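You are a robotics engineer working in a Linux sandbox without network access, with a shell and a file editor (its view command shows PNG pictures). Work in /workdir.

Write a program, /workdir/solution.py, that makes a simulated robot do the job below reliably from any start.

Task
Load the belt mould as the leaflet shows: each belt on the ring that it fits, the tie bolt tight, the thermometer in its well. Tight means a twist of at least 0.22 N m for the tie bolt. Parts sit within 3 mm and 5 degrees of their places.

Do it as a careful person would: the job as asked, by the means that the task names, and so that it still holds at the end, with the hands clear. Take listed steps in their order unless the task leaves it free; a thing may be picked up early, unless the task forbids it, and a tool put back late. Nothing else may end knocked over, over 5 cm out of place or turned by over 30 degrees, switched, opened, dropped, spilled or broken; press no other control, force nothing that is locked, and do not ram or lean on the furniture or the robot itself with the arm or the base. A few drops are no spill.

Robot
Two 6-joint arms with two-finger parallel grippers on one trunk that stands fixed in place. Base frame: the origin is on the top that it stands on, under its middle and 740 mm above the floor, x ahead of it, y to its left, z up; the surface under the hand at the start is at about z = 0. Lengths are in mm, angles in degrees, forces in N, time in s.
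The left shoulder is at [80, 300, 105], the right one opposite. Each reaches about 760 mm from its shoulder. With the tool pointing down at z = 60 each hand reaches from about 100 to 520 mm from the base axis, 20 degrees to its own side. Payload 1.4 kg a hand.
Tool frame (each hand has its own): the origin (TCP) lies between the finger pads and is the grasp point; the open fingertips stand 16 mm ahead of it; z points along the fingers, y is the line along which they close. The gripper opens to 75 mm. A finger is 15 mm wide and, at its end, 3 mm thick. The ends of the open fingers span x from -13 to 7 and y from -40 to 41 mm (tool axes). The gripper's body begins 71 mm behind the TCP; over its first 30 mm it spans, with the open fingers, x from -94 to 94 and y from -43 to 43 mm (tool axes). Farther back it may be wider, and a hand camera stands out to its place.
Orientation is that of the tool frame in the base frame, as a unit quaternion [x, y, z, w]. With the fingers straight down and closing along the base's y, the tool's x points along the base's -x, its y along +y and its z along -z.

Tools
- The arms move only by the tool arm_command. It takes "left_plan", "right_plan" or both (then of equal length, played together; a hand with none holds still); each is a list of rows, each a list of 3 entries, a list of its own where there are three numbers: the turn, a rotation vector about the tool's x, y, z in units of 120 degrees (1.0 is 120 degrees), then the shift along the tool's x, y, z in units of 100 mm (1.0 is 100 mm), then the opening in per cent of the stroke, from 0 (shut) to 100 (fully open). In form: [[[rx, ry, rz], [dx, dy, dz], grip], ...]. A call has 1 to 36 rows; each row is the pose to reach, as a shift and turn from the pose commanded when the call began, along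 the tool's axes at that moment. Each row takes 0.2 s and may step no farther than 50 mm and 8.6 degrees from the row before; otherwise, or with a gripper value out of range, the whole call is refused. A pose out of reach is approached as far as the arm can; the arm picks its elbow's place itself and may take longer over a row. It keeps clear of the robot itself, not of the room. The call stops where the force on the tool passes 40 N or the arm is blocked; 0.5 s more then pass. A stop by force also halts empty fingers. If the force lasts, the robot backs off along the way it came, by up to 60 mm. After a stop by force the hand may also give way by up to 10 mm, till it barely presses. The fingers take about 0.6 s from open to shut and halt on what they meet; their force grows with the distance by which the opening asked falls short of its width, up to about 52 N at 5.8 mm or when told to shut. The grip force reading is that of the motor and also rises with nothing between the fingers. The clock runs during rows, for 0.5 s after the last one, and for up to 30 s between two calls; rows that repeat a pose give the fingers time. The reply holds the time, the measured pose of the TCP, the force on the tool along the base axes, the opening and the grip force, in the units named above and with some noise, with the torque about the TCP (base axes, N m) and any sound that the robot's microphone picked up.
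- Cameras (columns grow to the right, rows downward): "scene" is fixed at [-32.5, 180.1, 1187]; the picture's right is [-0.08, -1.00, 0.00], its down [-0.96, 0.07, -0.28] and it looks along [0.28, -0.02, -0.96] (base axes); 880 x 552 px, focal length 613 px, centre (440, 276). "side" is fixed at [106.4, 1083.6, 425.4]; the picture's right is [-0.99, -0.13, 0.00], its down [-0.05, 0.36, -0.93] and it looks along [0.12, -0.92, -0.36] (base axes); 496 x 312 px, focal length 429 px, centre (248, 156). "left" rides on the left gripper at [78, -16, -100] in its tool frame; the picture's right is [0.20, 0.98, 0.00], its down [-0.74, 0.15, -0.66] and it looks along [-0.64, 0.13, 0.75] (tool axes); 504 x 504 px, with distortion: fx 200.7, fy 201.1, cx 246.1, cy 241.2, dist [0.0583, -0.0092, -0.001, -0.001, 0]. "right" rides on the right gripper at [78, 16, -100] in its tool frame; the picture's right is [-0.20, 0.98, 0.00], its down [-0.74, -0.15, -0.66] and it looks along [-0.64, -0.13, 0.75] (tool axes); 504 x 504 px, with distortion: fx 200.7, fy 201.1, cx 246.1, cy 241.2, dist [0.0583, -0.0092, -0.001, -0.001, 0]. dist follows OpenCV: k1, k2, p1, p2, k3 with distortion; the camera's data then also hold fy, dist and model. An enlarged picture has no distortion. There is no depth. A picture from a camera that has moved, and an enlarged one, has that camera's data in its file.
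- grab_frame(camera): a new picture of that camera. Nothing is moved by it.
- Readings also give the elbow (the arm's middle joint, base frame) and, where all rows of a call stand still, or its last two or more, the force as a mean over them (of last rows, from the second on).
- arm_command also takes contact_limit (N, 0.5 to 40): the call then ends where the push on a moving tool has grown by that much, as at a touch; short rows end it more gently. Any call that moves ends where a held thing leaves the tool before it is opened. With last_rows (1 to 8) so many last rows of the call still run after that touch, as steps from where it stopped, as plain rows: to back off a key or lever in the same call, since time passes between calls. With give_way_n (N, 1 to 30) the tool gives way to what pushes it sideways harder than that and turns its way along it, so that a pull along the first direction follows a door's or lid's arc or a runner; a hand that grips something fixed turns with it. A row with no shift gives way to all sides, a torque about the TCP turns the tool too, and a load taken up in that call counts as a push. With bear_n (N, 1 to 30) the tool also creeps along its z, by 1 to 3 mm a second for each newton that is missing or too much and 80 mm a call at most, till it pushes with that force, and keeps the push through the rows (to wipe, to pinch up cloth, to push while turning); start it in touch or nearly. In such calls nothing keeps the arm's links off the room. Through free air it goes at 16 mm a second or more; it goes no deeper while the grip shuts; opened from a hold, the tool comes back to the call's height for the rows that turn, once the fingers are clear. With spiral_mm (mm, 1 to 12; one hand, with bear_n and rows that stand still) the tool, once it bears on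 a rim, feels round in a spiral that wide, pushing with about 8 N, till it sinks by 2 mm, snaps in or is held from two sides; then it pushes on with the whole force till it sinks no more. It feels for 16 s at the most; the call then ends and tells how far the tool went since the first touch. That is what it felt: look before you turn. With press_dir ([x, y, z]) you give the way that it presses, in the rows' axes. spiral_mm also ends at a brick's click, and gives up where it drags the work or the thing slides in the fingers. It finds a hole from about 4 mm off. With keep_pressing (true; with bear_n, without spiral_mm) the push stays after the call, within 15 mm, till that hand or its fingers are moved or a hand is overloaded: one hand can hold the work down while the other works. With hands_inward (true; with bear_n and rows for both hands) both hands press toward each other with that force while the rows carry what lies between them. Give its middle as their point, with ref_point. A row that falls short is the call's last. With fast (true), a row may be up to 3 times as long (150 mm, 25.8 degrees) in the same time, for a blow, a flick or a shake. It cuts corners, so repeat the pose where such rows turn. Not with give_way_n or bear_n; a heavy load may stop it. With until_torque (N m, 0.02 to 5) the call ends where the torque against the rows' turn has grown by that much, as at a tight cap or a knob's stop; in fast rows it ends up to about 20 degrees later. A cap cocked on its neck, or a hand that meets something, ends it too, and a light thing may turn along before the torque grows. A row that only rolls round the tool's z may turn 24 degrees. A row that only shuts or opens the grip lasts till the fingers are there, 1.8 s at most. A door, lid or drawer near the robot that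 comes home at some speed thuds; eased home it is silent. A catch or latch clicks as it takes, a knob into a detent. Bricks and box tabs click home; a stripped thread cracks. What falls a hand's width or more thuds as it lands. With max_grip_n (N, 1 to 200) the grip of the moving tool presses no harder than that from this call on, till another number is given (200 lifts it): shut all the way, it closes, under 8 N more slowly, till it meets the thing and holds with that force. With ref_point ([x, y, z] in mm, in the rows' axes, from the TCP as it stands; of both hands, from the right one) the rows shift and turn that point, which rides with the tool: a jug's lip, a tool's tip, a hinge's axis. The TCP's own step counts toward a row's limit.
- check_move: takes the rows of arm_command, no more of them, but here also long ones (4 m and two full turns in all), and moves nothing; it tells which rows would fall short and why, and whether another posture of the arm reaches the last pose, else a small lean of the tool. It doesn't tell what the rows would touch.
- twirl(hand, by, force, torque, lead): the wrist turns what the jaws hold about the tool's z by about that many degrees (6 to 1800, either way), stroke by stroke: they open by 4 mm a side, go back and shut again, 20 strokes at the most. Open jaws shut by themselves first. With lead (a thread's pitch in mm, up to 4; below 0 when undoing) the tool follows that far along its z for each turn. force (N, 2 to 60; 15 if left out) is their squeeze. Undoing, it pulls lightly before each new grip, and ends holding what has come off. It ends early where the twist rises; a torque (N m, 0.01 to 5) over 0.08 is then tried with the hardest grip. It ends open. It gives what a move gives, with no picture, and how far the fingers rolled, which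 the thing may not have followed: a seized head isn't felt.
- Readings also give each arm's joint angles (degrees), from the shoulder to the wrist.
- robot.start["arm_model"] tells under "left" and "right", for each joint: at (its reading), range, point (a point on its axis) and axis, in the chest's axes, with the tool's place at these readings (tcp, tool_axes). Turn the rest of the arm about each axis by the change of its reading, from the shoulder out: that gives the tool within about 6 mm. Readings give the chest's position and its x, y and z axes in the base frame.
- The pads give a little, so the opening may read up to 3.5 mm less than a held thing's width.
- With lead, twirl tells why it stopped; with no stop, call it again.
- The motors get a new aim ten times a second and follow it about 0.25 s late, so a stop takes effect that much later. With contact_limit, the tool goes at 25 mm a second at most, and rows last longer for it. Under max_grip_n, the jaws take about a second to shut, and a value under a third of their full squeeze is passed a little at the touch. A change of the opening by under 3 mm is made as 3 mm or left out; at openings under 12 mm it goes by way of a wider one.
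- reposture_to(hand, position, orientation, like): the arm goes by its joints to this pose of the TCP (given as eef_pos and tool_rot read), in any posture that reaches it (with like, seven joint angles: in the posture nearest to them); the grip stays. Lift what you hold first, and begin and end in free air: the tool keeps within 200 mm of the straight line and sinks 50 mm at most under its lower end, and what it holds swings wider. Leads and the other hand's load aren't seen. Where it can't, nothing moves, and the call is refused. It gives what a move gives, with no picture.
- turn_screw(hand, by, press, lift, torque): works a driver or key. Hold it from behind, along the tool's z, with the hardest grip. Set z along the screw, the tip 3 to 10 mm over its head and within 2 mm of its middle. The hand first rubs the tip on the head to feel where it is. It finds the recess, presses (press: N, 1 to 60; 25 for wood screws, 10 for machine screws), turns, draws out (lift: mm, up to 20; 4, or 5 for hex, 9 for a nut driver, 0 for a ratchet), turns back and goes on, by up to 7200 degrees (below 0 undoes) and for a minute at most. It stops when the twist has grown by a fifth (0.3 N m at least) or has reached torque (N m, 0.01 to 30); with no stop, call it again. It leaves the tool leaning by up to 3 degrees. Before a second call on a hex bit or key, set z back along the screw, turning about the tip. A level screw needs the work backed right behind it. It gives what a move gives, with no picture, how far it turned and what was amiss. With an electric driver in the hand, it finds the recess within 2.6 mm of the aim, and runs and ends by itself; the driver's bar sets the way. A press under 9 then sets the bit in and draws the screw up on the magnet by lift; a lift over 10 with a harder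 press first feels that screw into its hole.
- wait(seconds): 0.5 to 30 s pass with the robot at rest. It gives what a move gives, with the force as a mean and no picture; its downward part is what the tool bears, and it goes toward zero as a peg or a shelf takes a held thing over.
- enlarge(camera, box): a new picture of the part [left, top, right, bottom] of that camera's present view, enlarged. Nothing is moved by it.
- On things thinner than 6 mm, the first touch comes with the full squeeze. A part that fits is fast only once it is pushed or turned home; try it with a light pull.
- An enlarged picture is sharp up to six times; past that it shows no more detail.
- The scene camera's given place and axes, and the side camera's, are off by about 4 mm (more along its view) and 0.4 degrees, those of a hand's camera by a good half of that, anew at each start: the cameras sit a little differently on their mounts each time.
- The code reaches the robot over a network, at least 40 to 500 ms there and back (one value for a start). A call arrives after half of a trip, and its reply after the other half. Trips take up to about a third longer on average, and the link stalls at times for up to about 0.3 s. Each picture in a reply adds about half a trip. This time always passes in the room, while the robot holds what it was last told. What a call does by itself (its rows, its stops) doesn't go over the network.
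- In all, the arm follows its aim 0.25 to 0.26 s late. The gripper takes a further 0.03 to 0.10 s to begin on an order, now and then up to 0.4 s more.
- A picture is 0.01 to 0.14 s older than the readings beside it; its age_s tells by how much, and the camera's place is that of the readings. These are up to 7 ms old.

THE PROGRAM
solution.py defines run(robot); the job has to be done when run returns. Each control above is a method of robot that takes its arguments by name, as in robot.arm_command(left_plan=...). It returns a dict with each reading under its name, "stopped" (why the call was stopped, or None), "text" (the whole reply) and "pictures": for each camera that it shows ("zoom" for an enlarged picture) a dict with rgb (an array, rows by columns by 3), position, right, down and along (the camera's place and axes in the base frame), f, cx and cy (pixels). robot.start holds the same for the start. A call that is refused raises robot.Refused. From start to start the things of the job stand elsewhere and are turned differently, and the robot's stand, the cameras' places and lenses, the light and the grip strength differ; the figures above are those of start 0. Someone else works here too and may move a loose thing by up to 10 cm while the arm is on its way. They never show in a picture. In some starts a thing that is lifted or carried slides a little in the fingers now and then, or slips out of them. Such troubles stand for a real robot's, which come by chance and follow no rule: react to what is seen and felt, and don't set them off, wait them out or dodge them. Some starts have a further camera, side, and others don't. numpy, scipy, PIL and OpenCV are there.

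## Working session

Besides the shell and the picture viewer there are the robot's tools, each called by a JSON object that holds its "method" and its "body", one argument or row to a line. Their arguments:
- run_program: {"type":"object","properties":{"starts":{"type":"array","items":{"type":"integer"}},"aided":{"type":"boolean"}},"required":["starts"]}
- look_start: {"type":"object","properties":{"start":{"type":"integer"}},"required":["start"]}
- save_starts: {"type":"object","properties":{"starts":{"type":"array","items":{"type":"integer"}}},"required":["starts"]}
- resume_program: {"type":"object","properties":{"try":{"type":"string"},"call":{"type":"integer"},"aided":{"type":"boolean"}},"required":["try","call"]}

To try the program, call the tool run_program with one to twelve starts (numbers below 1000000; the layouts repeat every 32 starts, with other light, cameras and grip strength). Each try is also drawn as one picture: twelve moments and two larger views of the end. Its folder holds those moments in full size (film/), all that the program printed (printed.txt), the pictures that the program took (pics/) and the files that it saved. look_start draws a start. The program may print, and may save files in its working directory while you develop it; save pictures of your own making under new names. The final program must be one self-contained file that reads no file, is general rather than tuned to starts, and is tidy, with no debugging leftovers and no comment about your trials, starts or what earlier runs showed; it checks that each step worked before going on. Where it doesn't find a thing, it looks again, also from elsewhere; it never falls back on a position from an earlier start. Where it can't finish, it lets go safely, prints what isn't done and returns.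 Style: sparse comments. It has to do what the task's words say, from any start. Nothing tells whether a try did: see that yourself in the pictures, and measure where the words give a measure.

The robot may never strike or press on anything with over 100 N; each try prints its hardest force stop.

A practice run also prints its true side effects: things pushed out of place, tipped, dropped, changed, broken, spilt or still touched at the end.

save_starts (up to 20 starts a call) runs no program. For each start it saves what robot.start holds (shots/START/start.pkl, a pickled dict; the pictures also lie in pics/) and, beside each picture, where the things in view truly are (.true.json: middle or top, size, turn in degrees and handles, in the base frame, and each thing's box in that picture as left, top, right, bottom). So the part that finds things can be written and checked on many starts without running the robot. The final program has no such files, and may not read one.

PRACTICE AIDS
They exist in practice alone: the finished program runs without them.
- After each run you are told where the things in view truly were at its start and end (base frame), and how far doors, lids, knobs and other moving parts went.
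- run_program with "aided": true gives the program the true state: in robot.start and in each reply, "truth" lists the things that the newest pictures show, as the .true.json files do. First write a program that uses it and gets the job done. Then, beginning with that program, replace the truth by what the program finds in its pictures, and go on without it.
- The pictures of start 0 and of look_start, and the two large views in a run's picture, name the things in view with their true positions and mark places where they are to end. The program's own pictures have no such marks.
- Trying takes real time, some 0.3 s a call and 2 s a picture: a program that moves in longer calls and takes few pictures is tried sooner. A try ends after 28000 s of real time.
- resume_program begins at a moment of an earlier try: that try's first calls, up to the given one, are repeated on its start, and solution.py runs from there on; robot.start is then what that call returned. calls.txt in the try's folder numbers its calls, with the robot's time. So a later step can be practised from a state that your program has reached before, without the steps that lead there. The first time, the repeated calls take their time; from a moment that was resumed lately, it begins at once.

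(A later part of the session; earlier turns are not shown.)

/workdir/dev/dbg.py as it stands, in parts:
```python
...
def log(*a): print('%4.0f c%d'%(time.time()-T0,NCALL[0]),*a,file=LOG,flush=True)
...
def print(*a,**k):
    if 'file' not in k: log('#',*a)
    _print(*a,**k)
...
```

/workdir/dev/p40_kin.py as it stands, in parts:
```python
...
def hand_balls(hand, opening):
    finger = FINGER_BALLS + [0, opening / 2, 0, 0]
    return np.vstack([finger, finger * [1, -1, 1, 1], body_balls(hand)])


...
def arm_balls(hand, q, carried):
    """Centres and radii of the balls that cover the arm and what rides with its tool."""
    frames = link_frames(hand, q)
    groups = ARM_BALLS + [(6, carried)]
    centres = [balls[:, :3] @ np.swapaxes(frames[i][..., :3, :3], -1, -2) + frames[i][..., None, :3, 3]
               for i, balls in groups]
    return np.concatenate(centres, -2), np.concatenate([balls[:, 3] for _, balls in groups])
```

{"method": "run_program", "body": {
  "starts": [159,153,128,129,130,131,132,133,134,135,138,140],
  "aided": true
}}

```text
start 159: the program ran to its end; ended at 1580 s after 570 calls; force stops 0; side effects: none; picture: runs/041_start159/film.png
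truly, at the start (base frame, mm): largest mould ring middle [370.0, 266.0, 13.0], turned 118.0 degrees; uncured belt middle [221.0, -77.0, 6.0], turned 137.0 degrees; large mould ring middle [437.0, 134.0, 13.0], turned -133.0 degrees; uncured belt middle [464.0, -6.0, 6.0], turned -32.0 degrees; medium mould ring middle [267.0, 468.0, 13.0], turned 8.0 degrees; uncured belt middle [345.0, -49.0, 6.0], turned -104.0 degrees; small mould ring middle [255.0, 346.0, 13.0], turned -117.0 degrees; uncured belt middle [466.0, -102.0, 6.0], turned 87.0 degrees; smallest mould ring middle [139.0, 383.0, 13.0], turned -177.0 degrees; uncured belt middle [220.0, -397.0, 6.0], turned 51.0 degrees; mould cover middle [448.0, 548.0, 10.0], turned -145.0 degrees; thrust collar middle [193.0, 134.0, 8.0], turned 14.0 degrees; dial thermometer middle [360.0, -132.0, 34.0], turned 79.0 degrees; tie bolt middle [408.0, -312.0, 19.0], turned -95.0 degrees; bolt holder middle [499.0, -222.0, 45.0], turned -102.0 degrees; mould base middle [305.0, 100.0, 24.0], turned -90.0 degrees
truly, at the end (base frame, mm): largest mould ring middle [305.0, 100.0, 31.0], turned 88.0 degrees; uncured belt middle [305.0, 100.0, 32.0], turned 165.0 degrees; large mould ring middle [306.0, 100.0, 52.0], turned -154.0 degrees; uncured belt middle [306.0, 101.0, 53.0], turned -8.0 degrees; medium mould ring middle [306.0, 101.0, 73.0], turned -72.0 degrees; uncured belt middle [306.0, 101.0, 74.0], turned -93.0 degrees; small mould ring middle [306.0, 100.0, 94.0], turned 174.0 degrees; uncured belt middle [306.0, 100.0, 95.0], turned 135.0 degrees; smallest mould ring middle [305.0, 100.0, 115.0], turned 129.0 degrees; uncured belt middle [306.0, 100.0, 116.0], turned 175.0 degrees; mould cover middle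 [305.0, 100.0, 132.0], turned 146.0 degrees; thrust collar middle [305.0, 100.0, 145.0], turned 5.0 degrees; dial thermometer middle [306.0, 32.0, 52.0], turned -93.0 degrees; tie bolt middle [305.0, 100.0, 94.0], turned 158.0 degrees
left arm: stopped in row 5 (left hand): the held thing left the tool; the commanded pose is now the measured one
ring 36 has slipped out of the hand
thermometer does not go into its hole
The mould is loaded.

start 153: the program ran to its end; ended at 1739 s after 543 calls; force stops 0; side effects: none; picture: runs/041_start153/film.png
truly, at the start (base frame, mm): largest mould ring middle [348.0, 377.0, 13.0], turned -59.0 degrees; uncured belt middle [252.0, 161.0, 6.0], turned -156.0 degrees; large mould ring middle [615.0, 499.0, 13.0], turned 122.0 degrees; uncured belt middle [379.0, -279.0, 6.0], turned 120.0 degrees; medium mould ring middle [508.0, 323.0, 13.0], turned -64.0 degrees; uncured belt middle [473.0, -210.0, 6.0], turned 79.0 degrees; small mould ring middle [518.0, 149.0, 13.0], turned -176.0 degrees; uncured belt middle [121.0, -1.0, 6.0], turned -30.0 degrees; smallest mould ring middle [823.0, 298.0, 13.0], turned 26.0 degrees; uncured belt middle [188.0, -31.0, 6.0], turned -143.0 degrees; mould cover middle [698.0, 274.0, 10.0], turned 136.0 degrees; thrust collar middle [609.0, 170.0, 8.0], turned -61.0 degrees; dial thermometer middle [288.0, -18.0, 34.0], turned 114.0 degrees; tie bolt middle [371.0, -238.0, 12.0], turned 97.0 degrees; mould base middle [428.0, 209.0, 24.0], turned -135.0 degrees; bolt holder middle [301.0, -131.0, 45.0], turned -135.0 degrees
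truly, at the end (base frame, mm): largest mould ring middle [428.0, 209.0, 31.0], turned -89.0 degrees; uncured belt middle [428.0, 209.0, 32.0], turned -135.0 degrees; large mould ring middle [429.0, 209.0, 52.0], turned 79.0 degrees; uncured belt middle [429.0, 209.0, 53.0], turned 169.0 degrees; medium mould ring middle [429.0, 209.0, 73.0], turned -87.0 degrees; uncured belt middle [429.0, 208.0, 74.0], turned 114.0 degrees; small mould ring middle [429.0, 209.0, 94.0], turned -177.0 degrees; uncured belt middle [429.0, 209.0, 95.0], turned 30.0 degrees; smallest mould ring middle [429.0, 209.0, 115.0], turned 1.0 degrees; uncured belt middle [429.0, 209.0, 116.0], turned -98.0 degrees; mould cover middle [429.0, 208.0, 132.0], turned 119.0 degrees; thrust collar middle [429.0, 209.0, 145.0], turned -71.0 degrees; dial thermometer middle [379.0, 160.0, 52.0], turned 150.0 degrees; tie bolt middle [428.0, 209.0, 94.0], turned 120.0 degrees
left arm cannot reach
The mould is loaded.

start 128: the program ran to its end; ended at 1355 s after 494 calls; force stops 0; side effects: none; picture: runs/041_start128/film.png
truly, at the start (base frame, mm): largest mould ring middle [167.0, 234.0, 13.0], turned -67.0 degrees; uncured belt middle [151.0, 83.0, 6.0], turned -8.0 degrees; large mould ring middle [423.0, 148.0, 13.0], turned -117.0 degrees; uncured belt middle [555.0, -265.0, 6.0], turned 108.0 degrees; medium mould ring middle [320.0, 329.0, 13.0], turned -162.0 degrees; uncured belt middle [462.0, -383.0, 6.0], turned 103.0 degrees; small mould ring middle [383.0, 523.0, 13.0], turned 25.0 degrees; uncured belt middle [411.0, 18.0, 6.0], turned 110.0 degrees; smallest mould ring middle [172.0, 412.0, 13.0], turned -86.0 degrees; uncured belt middle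 [321.0, -124.0, 6.0], turned 156.0 degrees; mould cover middle [476.0, 253.0, 10.0], turned 76.0 degrees; thrust collar middle [486.0, -29.0, 8.0], turned 46.0 degrees; dial thermometer middle [606.0, -382.0, 34.0], turned -117.0 degrees; tie bolt middle [301.0, -312.0, 12.0], turned 32.0 degrees; bolt holder middle [455.0, -230.0, 45.0], turned -90.0 degrees; mould base middle [305.0, 100.0, 24.0], turned -90.0 degrees
truly, at the end (base frame, mm): largest mould ring middle [305.0, 100.0, 31.0], turned -118.0 degrees; uncured belt middle [305.0, 101.0, 32.0], turned -15.0 degrees; large mould ring middle [305.0, 101.0, 52.0], turned -128.0 degrees; uncured belt middle [305.0, 101.0, 53.0], turned 163.0 degrees; medium mould ring middle [305.0, 101.0, 73.0], turned 157.0 degrees; uncured belt middle [305.0, 101.0, 74.0], turned 172.0 degrees; small mould ring middle [305.0, 100.0, 94.0], turned -45.0 degrees; uncured belt middle [305.0, 100.0, 95.0], turned 89.0 degrees; smallest mould ring middle [305.0, 101.0, 115.0], turned 153.0 degrees; uncured belt middle [304.0, 100.0, 116.0], turned 173.0 degrees; mould cover middle [305.0, 100.0, 132.0], turned 46.0 degrees; thrust collar middle [305.0, 100.0, 145.0], turned 66.0 degrees; dial thermometer middle [306.0, 32.0, 52.0], turned 108.0 degrees; tie bolt middle [305.0, 100.0, 94.0], turned -159.0 degrees
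belt 60 was not where it had been seen
left arm: ['row 1 (row 1: the arm would meet the other arm; short by 6.0 mm and 1.0 degrees)']
The mould is loaded.

start 129: the program ran to its end; ended at 1548 s after 532 calls; force stops 0; side effects: none; picture: runs/041_start129/film.png
truly, at the start (base frame, mm): largest mould ring middle [119.0, -4.0, 13.0], turned 142.0 degrees; uncured belt middle [516.0, -229.0, 6.0], turned -44.0 degrees; large mould ring middle [436.0, -5.0, 13.0], turned -72.0 degrees; uncured belt middle [182.0, -209.0, 6.0], turned -152.0 degrees; medium mould ring middle [201.0, 74.0, 13.0], turned -67.0 degrees; uncured belt middle [627.0, -342.0, 6.0], turned 178.0 degrees; small mould ring middle [283.0, -287.0, 13.0], turned -63.0 degrees; uncured belt middle [593.0, -143.0, 6.0], turned 36.0 degrees; smallest mould ring middle [192.0, -93.0, 13.0], turned -158.0 degrees; uncured belt middle [342.0, -393.0, 6.0], turned -3.0 degrees; mould cover middle [242.0, 262.0, 10.0], turned -71.0 degrees; thrust collar middle [319.0, 152.0, 8.0], turned 70.0 degrees; dial thermometer middle [493.0, -182.0, 34.0], turned 106.0 degrees; tie bolt middle [544.0, -386.0, 12.0], turned 122.0 degrees; mould base middle [357.0, -138.0, 24.0], turned -45.0 degrees; medium box of flat belts middle [223.0, 506.0, 50.0], turned -42.0 degrees
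truly, at the end (base frame, mm): largest mould ring middle [357.0, -138.0, 31.0], turned 122.0 degrees; uncured belt middle [357.0, -138.0, 32.0], turned -21.0 degrees; large mould ring middle [357.0, -138.0, 52.0], turned -82.0 degrees; uncured belt middle [357.0, -137.0, 53.0], turned -130.0 degrees; medium mould ring middle [357.0, -137.0, 73.0], turned -107.0 degrees; uncured belt middle [357.0, -138.0, 74.0], turned -153.0 degrees; small mould ring middle [357.0, -137.0, 94.0], turned -33.0 degrees; uncured belt middle [358.0, -137.0, 95.0], turned 45.0 degrees; smallest mould ring middle [358.0, -137.0, 115.0], turned 175.0 degrees; uncured belt middle [358.0, -137.0, 116.0], turned 46.0 degrees; mould cover middle [358.0, -137.0, 132.0], turned -110.0 degrees; thrust collar middle [358.0, -138.0, 145.0], turned 39.0 degrees; dial thermometer middle [406.0, -186.0, 52.0], turned -51.0 degrees; tie bolt middle [357.0, -138.0, 94.0], turned -73.0 degrees; medium box of flat belts middle [223.0, 506.0, 50.0], turned -42.0 degrees
belt 60 was not where it had been seen
right arm: stopped in row 5 (right hand): the held thing left the tool; the commanded pose is now the measured one
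bolt has slipped out of the hand
The mould is loaded.

start 130: the program ran to its end; ended at 1340 s after 442 calls; force stops 0; side effects: none; picture: runs/041_start130/film.png
truly, at the start (base frame, mm): largest mould ring middle [439.0, 178.0, 13.0], turned 179.0 degrees; uncured belt middle [107.0, -119.0, 6.0], turned 86.0 degrees; large mould ring middle [436.0, -93.0, 13.0], turned -164.0 degrees; uncured belt middle [242.0, -155.0, 6.0], turned 60.0 degrees; medium mould ring middle [322.0, 315.0, 13.0], turned 119.0 degrees; uncured belt middle [436.0, -175.0, 6.0], turned -86.0 degrees; small mould ring middle [239.0, 383.0, 13.0], turned 59.0 degrees; uncured belt middle [330.0, -262.0, 6.0], turned -97.0 degrees; smallest mould ring middle [111.0, 8.0, 13.0], turned -125.0 degrees; uncured belt middle [218.0, -319.0, 6.0], turned -81.0 degrees; mould cover middle [435.0, 93.0, 10.0], turned -131.0 degrees; thrust collar middle [360.0, 186.0, 8.0], turned 143.0 degrees; dial thermometer middle [255.0, -204.0, 34.0], turned -54.0 degrees; tie bolt middle [548.0, -371.0, 12.0], turned 31.0 degrees; bolt holder middle [455.0, -330.0, 45.0], turned -90.0 degrees; mould base middle [305.0, 0.0, 24.0], turned -90.0 degrees
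truly, at the end (base frame, mm): largest mould ring middle [305.0, 0.0, 31.0], turned 148.0 degrees; uncured belt middle [305.0, 0.0, 32.0], turned 83.0 degrees; large mould ring middle [306.0, 0.0, 52.0], turned -144.0 degrees; uncured belt middle [305.0, 0.0, 53.0], turned 71.0 degrees; medium mould ring middle [306.0, 0.0, 73.0], turned 57.0 degrees; uncured belt middle [306.0, 0.0, 74.0], turned -59.0 degrees; small mould ring middle [306.0, 0.0, 94.0], turned -45.0 degrees; uncured belt middle [306.0, 0.0, 95.0], turned -65.0 degrees; smallest mould ring middle [305.0, 0.0, 115.0], turned -96.0 degrees; uncured belt middle [305.0, 0.0, 116.0], turned 29.0 degrees; mould cover middle [305.0, -1.0, 132.0], turned -152.0 degrees; thrust collar middle [305.0, 0.0, 145.0], turned 112.0 degrees; dial thermometer middle [306.0, -69.0, 52.0], turned 94.0 degrees; tie bolt middle [305.0, 0.0, 94.0], turned -179.0 degrees
The mould is loaded.

start 131: the program ran to its end; ended at 1335 s after 473 calls; force stops 0; side effects: none; picture: runs/041_start131/film.png
truly, at the start (base frame, mm): largest mould ring middle [191.0, 438.0, 13.0], turned -91.0 degrees; uncured belt middle [164.0, -91.0, 6.0], turned 21.0 degrees; large mould ring middle [160.0, 27.0, 13.0], turned -130.0 degrees; uncured belt middle [370.0, -231.0, 6.0], turned 83.0 degrees; medium mould ring middle [264.0, 182.0, 13.0], turned -27.0 degrees; uncured belt middle [314.0, -421.0, 6.0], turned 158.0 degrees; small mould ring middle [353.0, 171.0, 13.0], turned 23.0 degrees; uncured belt middle [460.0, -106.0, 6.0], turned 76.0 degrees; smallest mould ring middle [184.0, 275.0, 13.0], turned -7.0 degrees; uncured belt middle [412.0, 96.0, 6.0], turned -11.0 degrees; mould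 cover middle [457.0, 172.0, 10.0], turned 13.0 degrees; thrust collar middle [380.0, 318.0, 8.0], turned 33.0 degrees; dial thermometer middle [291.0, -130.0, 34.0], turned -44.0 degrees; tie bolt middle [201.0, -187.0, 12.0], turned -109.0 degrees; bolt holder middle [455.0, -330.0, 45.0], turned -90.0 degrees; mould base middle [305.0, 0.0, 24.0], turned -90.0 degrees
truly, at the end (base frame, mm): largest mould ring middle [305.0, 0.0, 31.0], turned 159.0 degrees; uncured belt middle [306.0, 0.0, 32.0], turned 5.0 degrees; large mould ring middle [306.0, 0.0, 52.0], turned -149.0 degrees; uncured belt middle [306.0, 0.0, 53.0], turned 119.0 degrees; medium mould ring middle [306.0, 1.0, 73.0], turned -47.0 degrees; uncured belt middle [306.0, 1.0, 74.0], turned -122.0 degrees; small mould ring middle [305.0, 0.0, 94.0], turned -7.0 degrees; uncured belt middle [305.0, 0.0, 95.0], turned 105.0 degrees; smallest mould ring middle [305.0, 0.0, 115.0], turned -86.0 degrees; uncured belt middle [306.0, 0.0, 116.0], turned -29.0 degrees; mould cover middle [305.0, 0.0, 132.0], turned -25.0 degrees; thrust collar middle [305.0, 0.0, 145.0], turned -25.0 degrees; dial thermometer middle [306.0, -68.0, 52.0], turned 31.0 degrees; tie bolt middle [305.0, 0.0, 94.0], turned -163.0 degrees
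The mould is loaded.

start 132: the program ran to its end; ended at 1353 s after 419 calls; force stops 0; side effects: none; picture: runs/041_start132/film.png
truly, at the start (base frame, mm): largest mould ring middle [160.0, 428.0, 13.0], turned -174.0 degrees; uncured belt middle [333.0, -409.0, 6.0], turned -88.0 degrees; large mould ring middle [259.0, 348.0, 13.0], turned 105.0 degrees; uncured belt middle [245.0, -193.0, 6.0], turned -91.0 degrees; medium mould ring middle [417.0, 432.0, 13.0], turned 162.0 degrees; uncured belt middle [682.0, -182.0, 6.0], turned 32.0 degrees; small mould ring middle [223.0, -40.0, 13.0], turned -156.0 degrees; uncured belt middle [318.0, -81.0, 6.0], turned 116.0 degrees; smallest mould ring middle [311.0, 242.0, 13.0], turned -105.0 degrees; uncured belt middle [204.0, 99.0, 6.0], turned 88.0 degrees; mould cover middle [493.0, 21.0, 10.0], turned -12.0 degrees; thrust collar middle [405.0, 56.0, 8.0], turned -28.0 degrees; dial thermometer middle [274.0, -288.0, 34.0], turned 85.0 degrees; tie bolt middle [412.0, -40.0, 12.0], turned 3.0 degrees; bolt holder middle [455.0, -230.0, 45.0], turned -90.0 degrees; mould base middle [305.0, 100.0, 24.0], turned -90.0 degrees
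truly, at the end (base frame, mm): largest mould ring middle [306.0, 100.0, 31.0], turned 67.0 degrees; uncured belt middle [306.0, 100.0, 32.0], turned -7.0 degrees; large mould ring middle [306.0, 100.0, 52.0], turned 44.0 degrees; uncured belt middle [306.0, 100.0, 53.0], turned -40.0 degrees; medium mould ring middle [306.0, 100.0, 73.0], turned 101.0 degrees; uncured belt middle [305.0, 100.0, 74.0], turned 81.0 degrees; small mould ring middle [306.0, 101.0, 94.0], turned -137.0 degrees; uncured belt middle [306.0, 101.0, 95.0], turned 129.0 degrees; smallest mould ring middle [306.0, 101.0, 115.0], turned -137.0 degrees; uncured belt middle [305.0, 101.0, 116.0], turned 110.0 degrees; mould cover middle [306.0, 100.0, 132.0], turned -22.0 degrees; thrust collar middle [306.0, 100.0, 145.0], turned -18.0 degrees; dial thermometer middle [306.0, 33.0, 52.0], turned 176.0 degrees; tie bolt middle [305.0, 100.0, 94.0], turned 36.0 degrees; mould base middle [305.0, 100.0, 24.0], turned -90.0 degrees; bolt holder middle [455.0, -230.0, 45.0], turned -90.0 degrees
left arm: ['row 4 (row 4: the arm would meet the other arm; short by 11.0 mm and 0.0 degrees)']
, in run
    try: _run(Counted(robot))
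         ~~~~^^^^^^^^^^^^^^^^
  File "solution.py", line 2278, in run
    going = job.persist(job.take_step)
  File "solution.py", line 2248, in persist
    action(*arguments)
    ~~~~~~^^^^^^^^^^^^
  File "solution.py", line 2259, in take_step
    action, name = self.steps_left()[0]
                   ~~~~~~~~~~~~~~~~~^^^
IndexError: list index out of range

start 133: the program ran to its end; ended at 1318 s after 428 calls; force stops 0; side effects: none; picture: runs/041_start133/film.png
truly, at the start (base frame, mm): largest mould ring middle [451.0, 320.0, 13.0], turned 113.0 degrees; uncured belt middle [95.0, -55.0, 6.0], turned 85.0 degrees; large mould ring middle [369.0, 212.0, 13.0], turned -162.0 degrees; uncured belt middle [406.0, -15.0, 6.0], turned 16.0 degrees; medium mould ring middle [338.0, 378.0, 13.0], turned 45.0 degrees; uncured belt middle [280.0, -329.0, 6.0], turned -105.0 degrees; small mould ring middle [97.0, 114.0, 13.0], turned 102.0 degrees; uncured belt middle [370.0, -428.0, 6.0], turned -33.0 degrees; smallest mould ring middle [137.0, 180.0, 13.0], turned -174.0 degrees; uncured belt middle [385.0, -132.0, 6.0], turned 101.0 degrees; mould cover middle [169.0, 319.0, 10.0], turned -98.0 degrees; thrust collar middle [206.0, 224.0, 8.0], turned 75.0 degrees; dial thermometer middle [216.0, -503.0, 19.0], turned 28.0 degrees; tie bolt middle [358.0, -221.0, 12.0], turned -94.0 degrees; bolt holder middle [431.0, -297.0, 45.0], turned -61.0 degrees; mould base middle [255.0, 50.0, 24.0], turned -90.0 degrees
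truly, at the end (base frame, mm): largest mould ring middle [255.0, 50.0, 31.0], turned 63.0 degrees; uncured belt middle [255.0, 50.0, 32.0], turned 73.0 degrees; large mould ring middle [255.0, 50.0, 52.0], turned 168.0 degrees; uncured belt middle [254.0, 50.0, 53.0], turned 6.0 degrees; medium mould ring middle [255.0, 50.0, 73.0], turned -27.0 degrees; uncured belt middle [254.0, 50.0, 74.0], turned -38.0 degrees; small mould ring middle [255.0, 49.0, 94.0], turned 112.0 degrees; uncured belt middle [255.0, 49.0, 95.0], turned 46.0 degrees; smallest mould ring middle [255.0, 49.0, 115.0], turned 157.0 degrees; uncured belt middle [255.0, 49.0, 116.0], turned 133.0 degrees; mould cover middle [255.0, 50.0, 132.0], turned 33.0 degrees; thrust collar middle [255.0, 50.0, 145.0], turned 16.0 degrees; dial thermometer middle [256.0, -19.0, 52.0], turned 80.0 degrees; tie bolt middle [255.0, 50.0, 94.0], turned -82.0 degrees
The mould is loaded.

start 134: the program ran to its end; ended at 1571 s after 505 calls; force stops 0; side effects: none; picture: runs/041_start134/film.png
truly, at the start (base frame, mm): largest mould ring middle [429.0, 211.0, 13.0], turned -99.0 degrees; uncured belt middle [148.0, 67.0, 6.0], turned -154.0 degrees; large mould ring middle [180.0, 242.0, 13.0], turned 14.0 degrees; uncured belt middle [362.0, -150.0, 6.0], turned -137.0 degrees; medium mould ring middle [241.0, 371.0, 13.0], turned -36.0 degrees; uncured belt middle [470.0, -326.0, 6.0], turned 42.0 degrees; small mould ring middle [384.0, 134.0, 13.0], turned 97.0 degrees; uncured belt middle [244.0, -267.0, 6.0], turned -84.0 degrees; smallest mould ring middle [292.0, 216.0, 13.0], turned -2.0 degrees; uncured belt middle [504.0, -185.0, 6.0], turned 98.0 degrees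; mould cover middle [441.0, -6.0, 10.0], turned 34.0 degrees; thrust collar middle [418.0, 289.0, 8.0], turned 159.0 degrees; dial thermometer middle [288.0, -241.0, 34.0], turned 136.0 degrees; tie bolt middle [267.0, -386.0, 12.0], turned 103.0 degrees; bolt holder middle [372.0, -307.0, 45.0], turned -92.0 degrees; mould base middle [305.0, 0.0, 24.0], turned -90.0 degrees
truly, at the end (base frame, mm): largest mould ring middle [305.0, 0.0, 31.0], turned -139.0 degrees; uncured belt middle [305.0, 0.0, 32.0], turned -140.0 degrees; large mould ring middle [305.0, 1.0, 52.0], turned -46.0 degrees; uncured belt middle [305.0, 1.0, 53.0], turned -104.0 degrees; medium mould ring middle [304.0, 1.0, 73.0], turned -117.0 degrees; uncured belt middle [305.0, 1.0, 74.0], turned 99.0 degrees; small mould ring middle [304.0, 1.0, 94.0], turned 65.0 degrees; uncured belt middle [304.0, 0.0, 95.0], turned -18.0 degrees; smallest mould ring middle [305.0, 1.0, 115.0], turned -34.0 degrees; uncured belt middle [305.0, 1.0, 116.0], turned 124.0 degrees; mould cover middle [305.0, 0.0, 132.0], turned 44.0 degrees; thrust collar middle [305.0, 0.0, 145.0], turned 108.0 degrees; dial thermometer middle [305.0, -67.0, 52.0], turned 104.0 degrees; tie bolt middle [305.0, 0.0, 94.0], turned -176.0 degrees
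belt 54 was not where it had been seen
The mould is loaded.

start 135: the program ran to its end; ended at 1230 s after 439 calls; force stops 0; side effects: none; picture: runs/041_start135/film.png
truly, at the start (base frame, mm): largest mould ring middle [724.0, 256.0, 13.0], turned 11.0 degrees; uncured belt middle [190.0, -186.0, 6.0], turned 47.0 degrees; large mould ring middle [332.0, 361.0, 13.0], turned -78.0 degrees; uncured belt middle [260.0, 296.0, 6.0], turned 55.0 degrees; medium mould ring middle [670.0, 508.0, 13.0], turned 43.0 degrees; uncured belt middle [369.0, -84.0, 6.0], turned 176.0 degrees; small mould ring middle [658.0, 185.0, 13.0], turned 90.0 degrees; uncured belt middle [478.0, 17.0, 6.0], turned 117.0 degrees; smallest mould ring middle [688.0, 378.0, 13.0], turned -43.0 degrees; uncured belt middle [128.0, 153.0, 6.0], turned 65.0 degrees; mould cover middle [555.0, 265.0, 10.0], turned 51.0 degrees; thrust collar middle [276.0, 41.0, 8.0], turned 71.0 degrees; dial thermometer middle [-47.0, -180.0, 34.0], turned 55.0 degrees; tie bolt middle [266.0, -101.0, 19.0], turned 126.0 degrees; mould base middle [392.0, 173.0, 24.0], turned -135.0 degrees; bolt holder middle [307.0, -207.0, 45.0], turned -129.0 degrees
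truly, at the end (base frame, mm): largest mould ring middle [392.0, 173.0, 31.0], turned -17.0 degrees; uncured belt middle [393.0, 173.0, 32.0], turned 96.0 degrees; large mould ring middle [393.0, 173.0, 52.0], turned -109.0 degrees; uncured belt middle [393.0, 173.0, 53.0], turned 23.0 degrees; medium mould ring middle [393.0, 173.0, 73.0], turned 2.0 degrees; uncured belt middle [393.0, 174.0, 74.0], turned -157.0 degrees; small mould ring middle [393.0, 174.0, 94.0], turned 79.0 degrees; uncured belt middle [392.0, 174.0, 95.0], turned 130.0 degrees; smallest mould ring middle [392.0, 174.0, 115.0], turned -74.0 degrees; uncured belt middle [392.0, 174.0, 116.0], turned 78.0 degrees; mould cover middle [392.0, 174.0, 132.0], turned 30.0 degrees; thrust collar middle [392.0, 174.0, 145.0], turned 98.0 degrees; dial thermometer middle [344.0, 125.0, 52.0], turned -101.0 degrees; tie bolt middle [392.0, 173.0, 94.0], turned 139.0 degrees
The mould is loaded.

start 138: the program ran to its end; ended at 1286 s after 453 calls; force stops 0; side effects: none; picture: runs/041_start138/film.png
truly, at the start (base frame, mm): largest mould ring middle [487.0, 430.0, 13.0], turned 12.0 degrees; uncured belt middle [167.0, 17.0, 6.0], turned -100.0 degrees; large mould ring middle [651.0, 416.0, 13.0], turned 49.0 degrees; uncured belt middle [436.0, 50.0, 6.0], turned 35.0 degrees; medium mould ring middle [618.0, 609.0, 13.0], turned 49.0 degrees; uncured belt middle [60.0, -98.0, 6.0], turned 2.0 degrees; small mould ring middle [388.0, 338.0, 13.0], turned -36.0 degrees; uncured belt middle [197.0, 245.0, 6.0], turned -102.0 degrees; smallest mould ring middle [688.0, 298.0, 13.0], turned -115.0 degrees; uncured belt middle [299.0, 308.0, 6.0], turned 8.0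 degrees; mould cover middle [545.0, 100.0, 10.0], turned 104.0 degrees; thrust collar middle [562.0, 170.0, 8.0], turned 55.0 degrees; dial thermometer middle [451.0, 85.0, 13.0], turned -19.0 degrees; tie bolt middle [392.0, -236.0, 12.0], turned -61.0 degrees; mould base middle [428.0, 209.0, 24.0], turned -135.0 degrees; roll of belting middle [240.0, -424.0, 20.0], turned 45.0 degrees
truly, at the end (base frame, mm): largest mould ring middle [428.0, 209.0, 31.0], turned -28.0 degrees; uncured belt middle [428.0, 209.0, 32.0], turned -40.0 degrees; large mould ring middle [429.0, 209.0, 52.0], turned 29.0 degrees; uncured belt middle [428.0, 209.0, 53.0], turned 58.0 degrees; medium mould ring middle [429.0, 209.0, 73.0], turned 9.0 degrees; uncured belt middle [429.0, 209.0, 74.0], turned 102.0 degrees; small mould ring middle [429.0, 209.0, 94.0], turned -56.0 degrees; uncured belt middle [429.0, 209.0, 95.0], turned -126.0 degrees; smallest mould ring middle [429.0, 209.0, 115.0], turned -126.0 degrees; uncured belt middle [428.0, 209.0, 116.0], turned -10.0 degrees; mould cover middle [429.0, 209.0, 132.0], turned 114.0 degrees; thrust collar middle [429.0, 209.0, 145.0], turned 44.0 degrees; dial thermometer middle [380.0, 160.0, 52.0], turned 124.0 degrees; tie bolt middle [428.0, 209.0, 94.0], turned -174.0 degrees
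The mould is loaded.

start 140: the program ran to its end; ended at 1087 s after 366 calls; force stops 0; side effects: none; picture: runs/041_start140/film.png
truly, at the start (base frame, mm): largest mould ring middle [297.0, 253.0, 13.0], turned -46.0 degrees; uncured belt middle [364.0, -287.0, 6.0], turned -12.0 degrees; large mould ring middle [85.0, 151.0, 13.0], turned -20.0 degrees; uncured belt middle [448.0, -190.0, 6.0], turned 143.0 degrees; medium mould ring middle [355.0, 72.0, 13.0], turned -45.0 degrees; uncured belt middle [605.0, -383.0, 6.0], turned 84.0 degrees; small mould ring middle [185.0, 79.0, 13.0], turned -97.0 degrees; uncured belt middle [161.0, -85.0, 6.0], turned 53.0 degrees; smallest mould ring middle [447.0, 63.0, 13.0], turned -51.0 degrees; uncured belt middle [362.0, -537.0, 6.0], turned -72.0 degrees; mould cover middle [462.0, -53.0, 10.0], turned 115.0 degrees; thrust collar middle [211.0, -199.0, 8.0], turned -4.0 degrees; dial thermometer middle [573.0, -593.0, 34.0], turned -170.0 degrees; tie bolt middle [229.0, -541.0, 12.0], turned -170.0 degrees; bolt holder middle [455.0, -430.0, 45.0], turned -90.0 degrees; mould base middle [305.0, -100.0, 24.0], turned -90.0 degrees
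truly, at the end (base frame, mm): largest mould ring middle [305.0, -100.0, 31.0], turned -97.0 degrees; uncured belt middle [305.0, -100.0, 32.0], turned 32.0 degrees; large mould ring middle [305.0, -101.0, 52.0], turned -110.0 degrees; uncured belt middle [305.0, -101.0, 53.0], turned 163.0 degrees; medium mould ring middle [305.0, -101.0, 73.0], turned -55.0 degrees; uncured belt middle [305.0, -101.0, 74.0], turned 130.0 degrees; small mould ring middle [305.0, -101.0, 94.0], turned -127.0 degrees; uncured belt middle [306.0, -101.0, 95.0], turned 25.0 degrees; smallest mould ring middle [306.0, -101.0, 115.0], turned -82.0 degrees; uncured belt middle [306.0, -101.0, 116.0], turned 5.0 degrees; mould cover middle [305.0, -100.0, 133.0], turned 114.0 degrees; thrust collar middle [305.0, -100.0, 145.0], turned -24.0 degrees; dial thermometer middle [573.0, -593.0, 34.0], turned -170.0 degrees; tie bolt middle [305.0, -100.0, 99.0], turned -170.0 degrees
belt 60 was not where it had been seen
right arm cannot reach
right arm cannot reach
right arm cannot reach
right arm cannot reach
right arm cannot reach
right arm cannot reach
right arm cannot reach
right arm cannot reach
right arm cannot reach
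right arm cannot reach
Not done: tighten bolt, insert thermometer
```

```bash
cd /workdir; f=runs/041_start140/log.txt; n=$(grep -n '>> tighten' $f | head -1 | cut -d: -f1); tail -n +$((n-8)) $f | cut -c6-190 | sed 's/  */ /g; s/\[ /[/g; s/ \]/]/g; s/\. / /g' | head -50
```

```text
c363 see scene bolt no sup 0.42 sh 0.57 moved [-0.5 0.7 -1.4] 0.2
c364 see side ring 36 OK sup 0.63 sh 0.28 moved [0 0.1 -0.1] 0.0
c364 see side belt 36 OK sup 0.69 sh 0.45 moved [-0 0.2 -0.] 0.0
c364 see side cover no sup 0.33 sh 0.54 moved [0 0 -0.] 0.0
c364 see side collar no sup 0.21 sh 0.80 moved [0 0 0.] 0.0
c364 see side bolt OK sup 0.52 sh 0.62 moved [-1.3 1.6 22.4] 0.1
c364 bolt seen True [0.3 -0.6 -117.6] lean 0.0 unsure 0.42
c364 checkpoint 364
c364 >> tighten bolt
c365 # right arm cannot reach
c365 >> recover right arm cannot reach 1
c365 checkpoint 365
c365 >> tighten bolt
c365 # right arm cannot reach
c365 >> recover right arm cannot reach 2
c365 checkpoint 365
c365 >> tighten bolt
c365 # right arm cannot reach
c365 >> recover right arm cannot reach 3
c365 checkpoint 365
c365 >> tighten bolt
c365 # right arm cannot reach
c365 >> recover right arm cannot reach 4
c365 checkpoint 365
c365 >> tighten bolt
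c365 # right arm cannot reach
c365 >> recover right arm cannot reach 5
c365 checkpoint 365
c365 >> tighten bolt
c365 # right arm cannot reach
c365 >> recover right arm cannot reach 6
c365 checkpoint 365
c365 >> tighten bolt
c365 # right arm cannot reach
c365 >> recover right arm cannot reach 7
c365 checkpoint 365
c365 >> tighten bolt
c365 # right arm cannot reach
c365 >> recover right arm cannot reach 8
c365 checkpoint 365
c365 >> tighten bolt
c365 # right arm cannot reach
c365 >> recover right arm cannot reach 9
c365 checkpoint 365
c365 >> tighten bolt
c365 # right arm cannot reach
c365 >> clear_hands
c366 # Not done: tighten bolt, insert thermometer
```

```bash
cd /workdir; for s in 132 128 153; do echo == $s; grep -Ev 'see .* OK' runs/041_start$s/log.txt | grep -E -B7 -A3 '# (left|right) arm' | cut -c6-170 | sed 's/  */ /g; s/\[ /[/g; s/ \]/]/g; s/\. / /g'; done
```

```text
== 132
c413 see right ring 54 no sup 0.86 sh 0.46 moved [-0.3 0 -0.5] 0.2
c413 see right belt 54 no sup 0.88 sh 0.48 moved [-0.3 0.3 -0.5] 0.0
c415 thermometer seen True [0.3 -0.5 -13.9] lean 0.2 unsure 0.43
c416 TRUE dial thermomet 0 [306 32 69.] -> [306 32 60.] tilt 0
c416 settle left 3 err [0.4 -0.5 0.9] 0.1 q [-68 7 116 37 58 -68.] F [-0.1, 2.3, -1.5] w 36.7 dr [-0 0.1 -0 0.1 -0 -0.]
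c417 TRUE dial thermomet 0 [306 32 60.] -> [306 33 52.] tilt 2
c417 grip (56,) {} 55.8 0.0
c418 # left arm: ['row 4 (row 4: the arm would meet the other arm; short by 11.0 mm and 0.0 degrees)']
c418 >> recover left arm: ['row 4 (row 4: the arm would meet the other arm; short by 11.0 mm and 0.0 degrees)'] 1
c419 Traceback (most recent call last):
e "solution.py", line 2398, in run
== 128
c446 settle right 1 err [-0.7 -0.4 -0.9] 0.2 q [23 1 97 65 44 -67.] F [0.0, 0.2, -0.3] w 24.0 dr [0 -0 0 0 -0.1 -0.1]
c447 see right ring 60 no sup 0.67 sh 0.20 moved [-0 0 0.] 0.0
c447 see right ring 48 no sup 0.67 sh 0.23 moved [0.1 -0 -0.1] 0.0
c451 thermometer seen True [-0.6 0.1 9.1] lean 0.1 unsure 0.17
c452 TRUE dial thermomet 0 [304 32 91.] -> [305 31 72.] tilt 0
c452 settle left 13 err [-0.3 -0.8 5.7] 0.3 q [-48 19 85 65 -3 8.] F [0.7, -2.0, 1.3] w 36.3 dr [0 0 0 0 0 0.]
c456 thermometer seen True [0.2 -0.6 -10.6] lean 0.4 unsure 0.26
c457 # left arm: ['row 1 (row 1: the arm would meet the other arm; short by 6.0 mm and 1.0 degrees)']
c457 >> recover left arm: ['row 1 (row 1: the arm would meet the other arm; short by 6.0 mm and 1.0 degrees)'] 1
c458 grip (0,) {} 36.3 30.7
c459 checkpoint 459
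== 153
c63 checkpoint 63
c63 >> look_from_above ['ring 36']
c74 survey scene 1s [('ring 36', array([768., 299., 13.]))] missing []
c74 >> look_around ['ring 36']
c74 >> drag left ring 36 [-70 0.1 -0.]
c75 grip (0,) {'max_grip_n': 12} 0.0 20.1
c77 settle left 1 err [-0.1 -0.7 -1.5] 0.2 q [-1 69 33 28 -9 96.] F [-1.2, -0.3, -0.1] w 0.0 dr [-0 0 0 -0.1 -0 -0.1]
c78 # left arm cannot reach
c78 >> recover left arm cannot reach 1
c79 grip (20.0,) {} 20.0 0.2
c80 settle left 5 err [1.6 -0.2 9.5] 1.0 q [-1 73 17 39 -9 96.] F [-3.8, 1.1, 0.2] w 20.0 dr [-0 0 0 -0 -0 -0.1]
```

```bash
cd /workdir; grep -Ev 'see .* (OK|no)' runs/041_start159/log.txt | grep -E -B22 -A14 '# thermometer does' | cut -c6-170 | sed 's/  */ /g; s/\[ /[/g; s/ \]/]/g; s/\. / /g'; echo; for f in runs/0[234]*/log.txt; do grep -E -B3 -A1 'left the tool' $f | grep -E 'TRUE|left the tool' | grep -v recover | cut -c6-120 | sed "s/  */ /g; s|^|${f:5:14} |"; done
```

```text
c490 pick thermometer right axis [-0.9 0 -0.5] at [52.2 0 39.]
c492 settle right 1 err [1.3 -0.3 2.7] 0.5 q [39 -59 153 11 19 98.] F [-0.8, 0.5, -0.7] w 49.6 dr [-0.1 0.1 -0 -0.3 0.3 0.1]
c494 settle right 3 err [1.8 -0.7 2.4] 0.7 q [43 -50 155 0 15 100.] F [-0.2, 0.5, -1.5] w 49.6 dr [-0.1 0 -0.1 -0.3 -0 0.1]
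c496 settle right 4 err [1.3 0.2 2.4] 0.2 q [44 -43 154 -6 14 101.] F [0.9, 0.6, -0.6] w 49.6 dr [-0.1 0 -0.1 -0.2 -0 0.1]
c497 settle right 1 err [1.8 -0.1 2.7] 0.3 q [44 -43 155 -7 14 101.] F [-0.8, 0.2, -0.4] w 49.6 dr [-0.1 0 -0.1 -0.2 -0 0.1]
c498 settle right 1 err [0.5 0.6 2.1] 0.3 q [45 -43 155 -7 14 101.] F [0.4, 0.5, -0.9] w 49.6 dr [-0.1 0 -0.1 -0.2 -0 0.1]
c499 grip (0,) {'max_grip_n': 35} 37.0 30.4
c500 grip (23.8,) {} 24.1 0.1
c504 TRUE dial thermomet 0 [220 8 197.] -> [305 28 119.] tilt 1
c505 settle right 1 err [1 -1 1.] 0.4 q [54 -12 127 4 -2 5.] F [1.1, 0.4, -0.1] w 37.0 dr [-0 0 -0.1 0.5 -0.1 0.1]
c509 settle left 1 err [0.3 0.5 -1.6] 0.1 q [-4 -4 108 74 -54 85.] F [-0.5, 0.0, -0.5] w 24.1 dr [0 0 0 -0.1 0 0.]
c514 thermometer seen True [-0.2 -2.4 35.2] lean 0.5 unsure 0.32
c515 TRUE dial thermomet 0 [306 30 118.] -> [307 32 93.] tilt 0
c515 settle right 4 err [0.5 -0.2 1.6] 0.0 q [54 -10 132 -4 -1 5.] F [0.1, -0.8, -0.8] w 37.0 dr [-0 0 -0.2 0.6 -0 0.1]
c516 settle right 1 err [1.4 1.4 1.6] 0.3 q [54 -9 132 -5 -1 5.] F [0.1, 1.1, 0.1] w 37.0 dr [-0 0 -0.2 0.5 0.1 0.1]
c517 settle right 1 err [1.7 0.5 2.] 0.2 q [54 -10 132 -4 -1 5.] F [0.8, 0.8, -0.7] w 37.0 dr [-0.1 0.1 -0.3 0.6 0 0.1]
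c518 settle right 1 err [1.4 -0.1 1.7] 0.1 q [54 -10 132 -4 -1 5.] F [-0.5, 0.3, 0.5] w 37.0 dr [-0.1 0.1 -0.3 0.6 0 0.1]
c520 settle left 1 err [0.7 -0.5 -0.6] 0.4 q [-80 -22 117 58 41 -54.] F [0.4, 0.8, 0.0] w 24.1 dr [0 -0.1 0 -0.3 -0 0.]
c525 thermometer seen True [0.4 0.2 8.9] lean 0.3 unsure 0.17
c526 TRUE dial thermomet 0 [306 32 91.] -> [312 39 81.] tilt 3
c526 settle right 12 err [4.3 5.6 13.7] 2.8 q [54 -8 135 -12 -1 5.] F [0.9, 1.0, 1.2] w 37.0 dr [-0.1 0.1 -0.3 0.6 0 0.1]
c530 thermometer seen True [7.4 8.2 -1.9] lean 3.1 unsure 0.21
c530 # thermometer does not go into its hole
c530 >> recover thermometer does not go into its hole 1
c531 grip (0,) {} 37.0 30.5
c532 TRUE dial thermomet 0 [312 39 80.] -> [312 38 112.] tilt 3
c532 settle right 8 err [0.6 -0.7 1.5] 0.1 q [54 -11 130 -4 -1 5.] F [1.2, 0.4, 0.1] w 37.0 dr [-0.1 0.1 -0.2 0.5 0 0.]
c532 checkpoint 532
c532 >> insert thermometer
c534 TRUE dial thermomet 0 [312 38 112.] -> [307 30 111.] tilt 1
c535 TRUE dial thermomet 0 [307 30 111.] -> [308 32 119.] tilt 1
c535 settle right 1 err [2.4 0.5 1.8] 0.2 q [54 -11 126 4 -1 5.] F [1.5, 1.0, 0.1] w 37.0 dr [-0.1 0.1 -0.3 0.6 0.2 0.]
c539 settle left 1 err [-1.4 -0.1 -0.7] 0.3 q [-4 -4 108 74 -54 85.] F [-0.4, -1.1, -0.5] w 24.1 dr [-0 -0 0 0.1 0 0.2]
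c544 thermometer seen True [1.5 -0.2 35.8] lean 0.4 unsure 0.32
c545 TRUE dial thermomet 0 [308 32 118.] -> [309 33 94.] tilt 1
c545 settle right 4 err [2.4 0.4 3.3] 0.6 q [54 -10 132 -4 -2 5.] F [0.7, -0.7, -0.1] w 37.0 dr [-0.1 0.1 -0.3 0.5 0.1 0.]
c546 settle right 1 err [1.8 0.8 3.4] 0.5 q [55 -10 132 -4 -2 6.] F [0.5, 0.4, -0.2] w 37.0 dr [-0.1 0.1 -0.4 0.5 0.1 0.]

032_start51/lo c124 TRUE medium mould r 0 [452. 525. 13.] -> [452. 525. 53.] tilt 0
032_start51/lo c125 TRUE medium mould r 0 [452. 525. 53.] -> [459. 462. 13.] tilt 0
032_start51/lo c125 # left arm stopped: stopped in row 6 (left hand): the held thing left the tool; the commanded pose is now the 
032_start51/lo c401 TRUE thrust collar 0 [412. 503. 145.] -> [265. 638. 145.] tilt 0
032_start51/lo c401 TRUE tie bolt 0 [412. 503. 94.] -> [265. 638. 94.] tilt 0
032_start51/lo c401 TRUE mould base 0 [412. 503. 24.] -> [265. 638. 24.] tilt 0
032_start51/lo c401 # left arm stopped: stopped in row 16 (left hand): the held thing left the tool; the commanded pose is now the
032_start75/lo c129 # left arm stopped: stopped in row 5 (left hand): the held thing left the tool; the commanded pose is now the 
032_start79/lo c325 TRUE mould cover 0 [431. 410. 10.] -> [427. 409. 10.] tilt 0
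032_start79/lo c325 # left arm stopped: stopped in row 5 (left hand): the held thing left the tool; the commanded pose is now the 
032_start80/lo c454 TRUE thrust collar 0 [305. 0. 145.] -> [305. -19. 145.] tilt 0
032_start80/lo c454 TRUE tie bolt 0 [305. 0. 94.] -> [305. -19. 94.] tilt 0
032_start80/lo c454 TRUE mould base 0 [305. 0. 24.] -> [305. -19. 24.] tilt 0
032_start80/lo c454 # right arm stopped: stopped in row 16 (right hand): the held thing left the tool; the commanded pose is now t
034_start110/l c394 TRUE dial thermomet 0 [99. 90. 19.] -> [99. 92. 59.] tilt 90
034_start110/l c396 TRUE dial thermomet 0 [99. 91. 59.] -> [132. 94. 34.] tilt 180
034_start110/l c396 # left arm: stopped in row 5 (left hand): the held thing left the tool; the commanded pose is now the measured
034_start56/lo c236 TRUE smallest mould 0 [483. 70. 13.] -> [490. 66. 13.] tilt 0
034_start56/lo c236 # left arm: stopped in row 1 (left hand): the held thing left the tool; the commanded pose is now the measured
034_start61/lo c48 TRUE largest mould 0 [ 95. 125. 13.] -> [ 94. 131. 13.] tilt 0
034_start61/lo c48 # left arm: stopped in row 5 (left hand): the held thing left the tool; the commanded pose is now the measured 
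034_start89/lo c210 TRUE large mould ri 0 [615. 498. 13.] -> [611. 496. 13.] tilt 0
034_start89/lo c210 # left arm: stopped in row 5 (left hand): the held thing left the tool; the commanded pose is now the measured
041_start129/l c349 # right arm: stopped in row 5 (right hand): the held thing left the tool; the commanded pose is now the measur
041_start159/l c238 TRUE smallest mould 0 [138. 383. 54.] -> [376. 441. 373.] tilt 87
041_start159/l c239 TRUE smallest mould 0 [376. 441. 373.] -> [290. 382. 13.] tilt 0
041_start159/l c239 # left arm: stopped in row 5 (left hand): the held thing left the tool; the commanded pose is now the measured
```

```bash
cd /workdir; grep -E 'settle' runs/041_start132/log.txt | tail -7 | cut -c6-140; cd dev; cat > t42.py <<'E'
from dv import *
import re
def last(run,call):
    q={};w={}
    for l in open(f'../runs/{run}/log.txt'):
        m=re.match(r' *\d+ c(\d+) +settle (\w+) .* q \[(.*?)\] F .* w ([\d.]+)',l)
        if m and int(m[1])<=call: q[m[2]]=np.array(m[3].split(),float);w[m[2]]=float(m[4])
    return q,w
for f in sorted(glob.glob('../runs/0[34]*/log.txt')):
    for l in open(f):
        m=re.match(r' *\d+ c(\d+) # (\w+) arm.*meet the other',l)
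        if m:
            q,w=last(f.split('/')[2],int(m[1]))
            A,a=arm_balls('left',q['left'],hand_balls('left',w['left']));B,b=arm_balls('right',q['right'],hand_balls('right',w['right']))
            d=cdist(A,B)-a[:,None]-b;i=np.unravel_index(d.argmin(),d.shape)
            print(f[8:20],m[1],m[2],d.min().round(),i,len(a),q)
E
python t42.py
```

```text
c388   settle left 2 err [0.8 0.4 0.8] 0.3 q [-43. -48. 155.  -1. -13. -98.] F [1.0, -0.5, 1.5] w 49.5 dr [ 0.   0.   0.   0.   0.1 -0.
c390   settle left 4 err [-0.4 -0.8 -0.1] 0.2 q [-45. -41. 154.  -7. -11. -99.] F [-1.2, 2.0, -2.3] w 49.5 dr [ 0.   0.   0.   0.   0.1
c397   settle left 1 err [-0.7 -0.1 -3.1] 0.6 q [-68.   4. 106.  50.  58. -68.] F [-1.1, -1.3, 0.1] w 37.1 dr [-0.   0.  -0.  -0.  -0.1
c400   settle right 1 err [-1.1  0.5  1.6] 0.1 q [ 95. -47. 158.   4. -53.  29.] F [-0.9, 0.8, -0.3] w 23.8 dr [ 0.   0.  -0.1  0.1 -0.
c406   settle left 3 err [ 0.2 -0.1  0. ] 0.1 q [-68.   5. 111.  44.  58. -68.] F [0.2, 0.0, -0.5] w 36.7 dr [-0.   0.1 -0.   0.1 -0.  
c411   settle left 12 err [ 0.2 -0.   2. ] 0.1 q [-68.   6. 115.  39.  58. -68.] F [-0.3, 0.1, 0.3] w 36.7 dr [-0.   0.1 -0.   0.1 -0. 
c416   settle left 3 err [ 0.4 -0.5  0.9] 0.1 q [-68.   7. 116.  37.  58. -68.] F [-0.1, 2.3, -1.5] w 36.7 dr [-0.   0.1 -0.   0.1 -0. 
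032_start80/ 689 right 75.0 (np.int64(64), np.int64(39)) 82 {'left': array([-54., -23., 122.,  35.,  -2.,   0.]), 'right': array([ 46., -28., 138.,   9.,  -7.,   2.])}
032_start80/ 690 right 75.0 (np.int64(64), np.int64(39)) 82 {'left': array([-54., -23., 122.,  35.,  -2.,   0.]), 'right': array([ 46., -28., 138.,   9.,  -7.,   2.])}
032_start80/ 694 right 78.0 (np.int64(65), np.int64(71)) 82 {'left': array([-55., -22., 115.,  42.,  -2.,   0.]), 'right': array([ 46., -28., 138.,   9.,  -7.,   2.])}
032_start80/ 698 right 78.0 (np.int64(50), np.int64(39)) 82 {'left': array([-55., -21., 107.,  48.,  -2.,   0.]), 'right': array([ 46., -28., 138.,   9.,  -7.,   2.])}
032_start80/ 701 right 78.0 (np.int64(50), np.int64(39)) 82 {'left': array([-55., -21., 107.,  48.,  -2.,   0.]), 'right': array([ 46., -28., 138.,   9.,  -7.,   2.])}
032_start80/ 704 right 78.0 (np.int64(50), np.int64(39)) 82 {'left': array([-55., -21., 107.,  48.,  -2.,   0.]), 'right': array([ 46., -28., 138.,   9.,  -7.,   2.])}
032_start80/ 705 left 78.0 (np.int64(50), np.int64(39)) 82 {'left': array([-55., -21., 107.,  48.,  -2.,   0.]), 'right': array([ 46., -28., 138.,   9.,  -7.,   2.])}
032_start80/ 706 left 78.0 (np.int64(50), np.int64(39)) 82 {'left': array([-55., -21., 107.,  48.,  -2.,   0.]), 'right': array([ 46., -28., 138.,   9.,  -7.,   2.])}
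034_start112 426 right -38.0 (np.int64(11), np.int64(74)) 82 {'left': array([-73.,  16., 100.,  30.,  62., -51.]), 'right': array([ 60., -17., 109.,  44.,   2.,  -6.])}
041_start128 457 left 32.0 (np.int64(69), np.int64(28)) 82 {'left': array([-48.,  19.,  85.,  65.,  -3.,   8.]), 'right': array([ 23.,   1.,  97.,  65.,  44., -67.])}
041_start132 418 left 23.0 (np.int64(80), np.int64(17)) 82 {'left': array([-68.,   7., 116.,  37.,  58., -68.]), 'right': array([ 95., -47., 158.,   4., -53.,  29.])}
```

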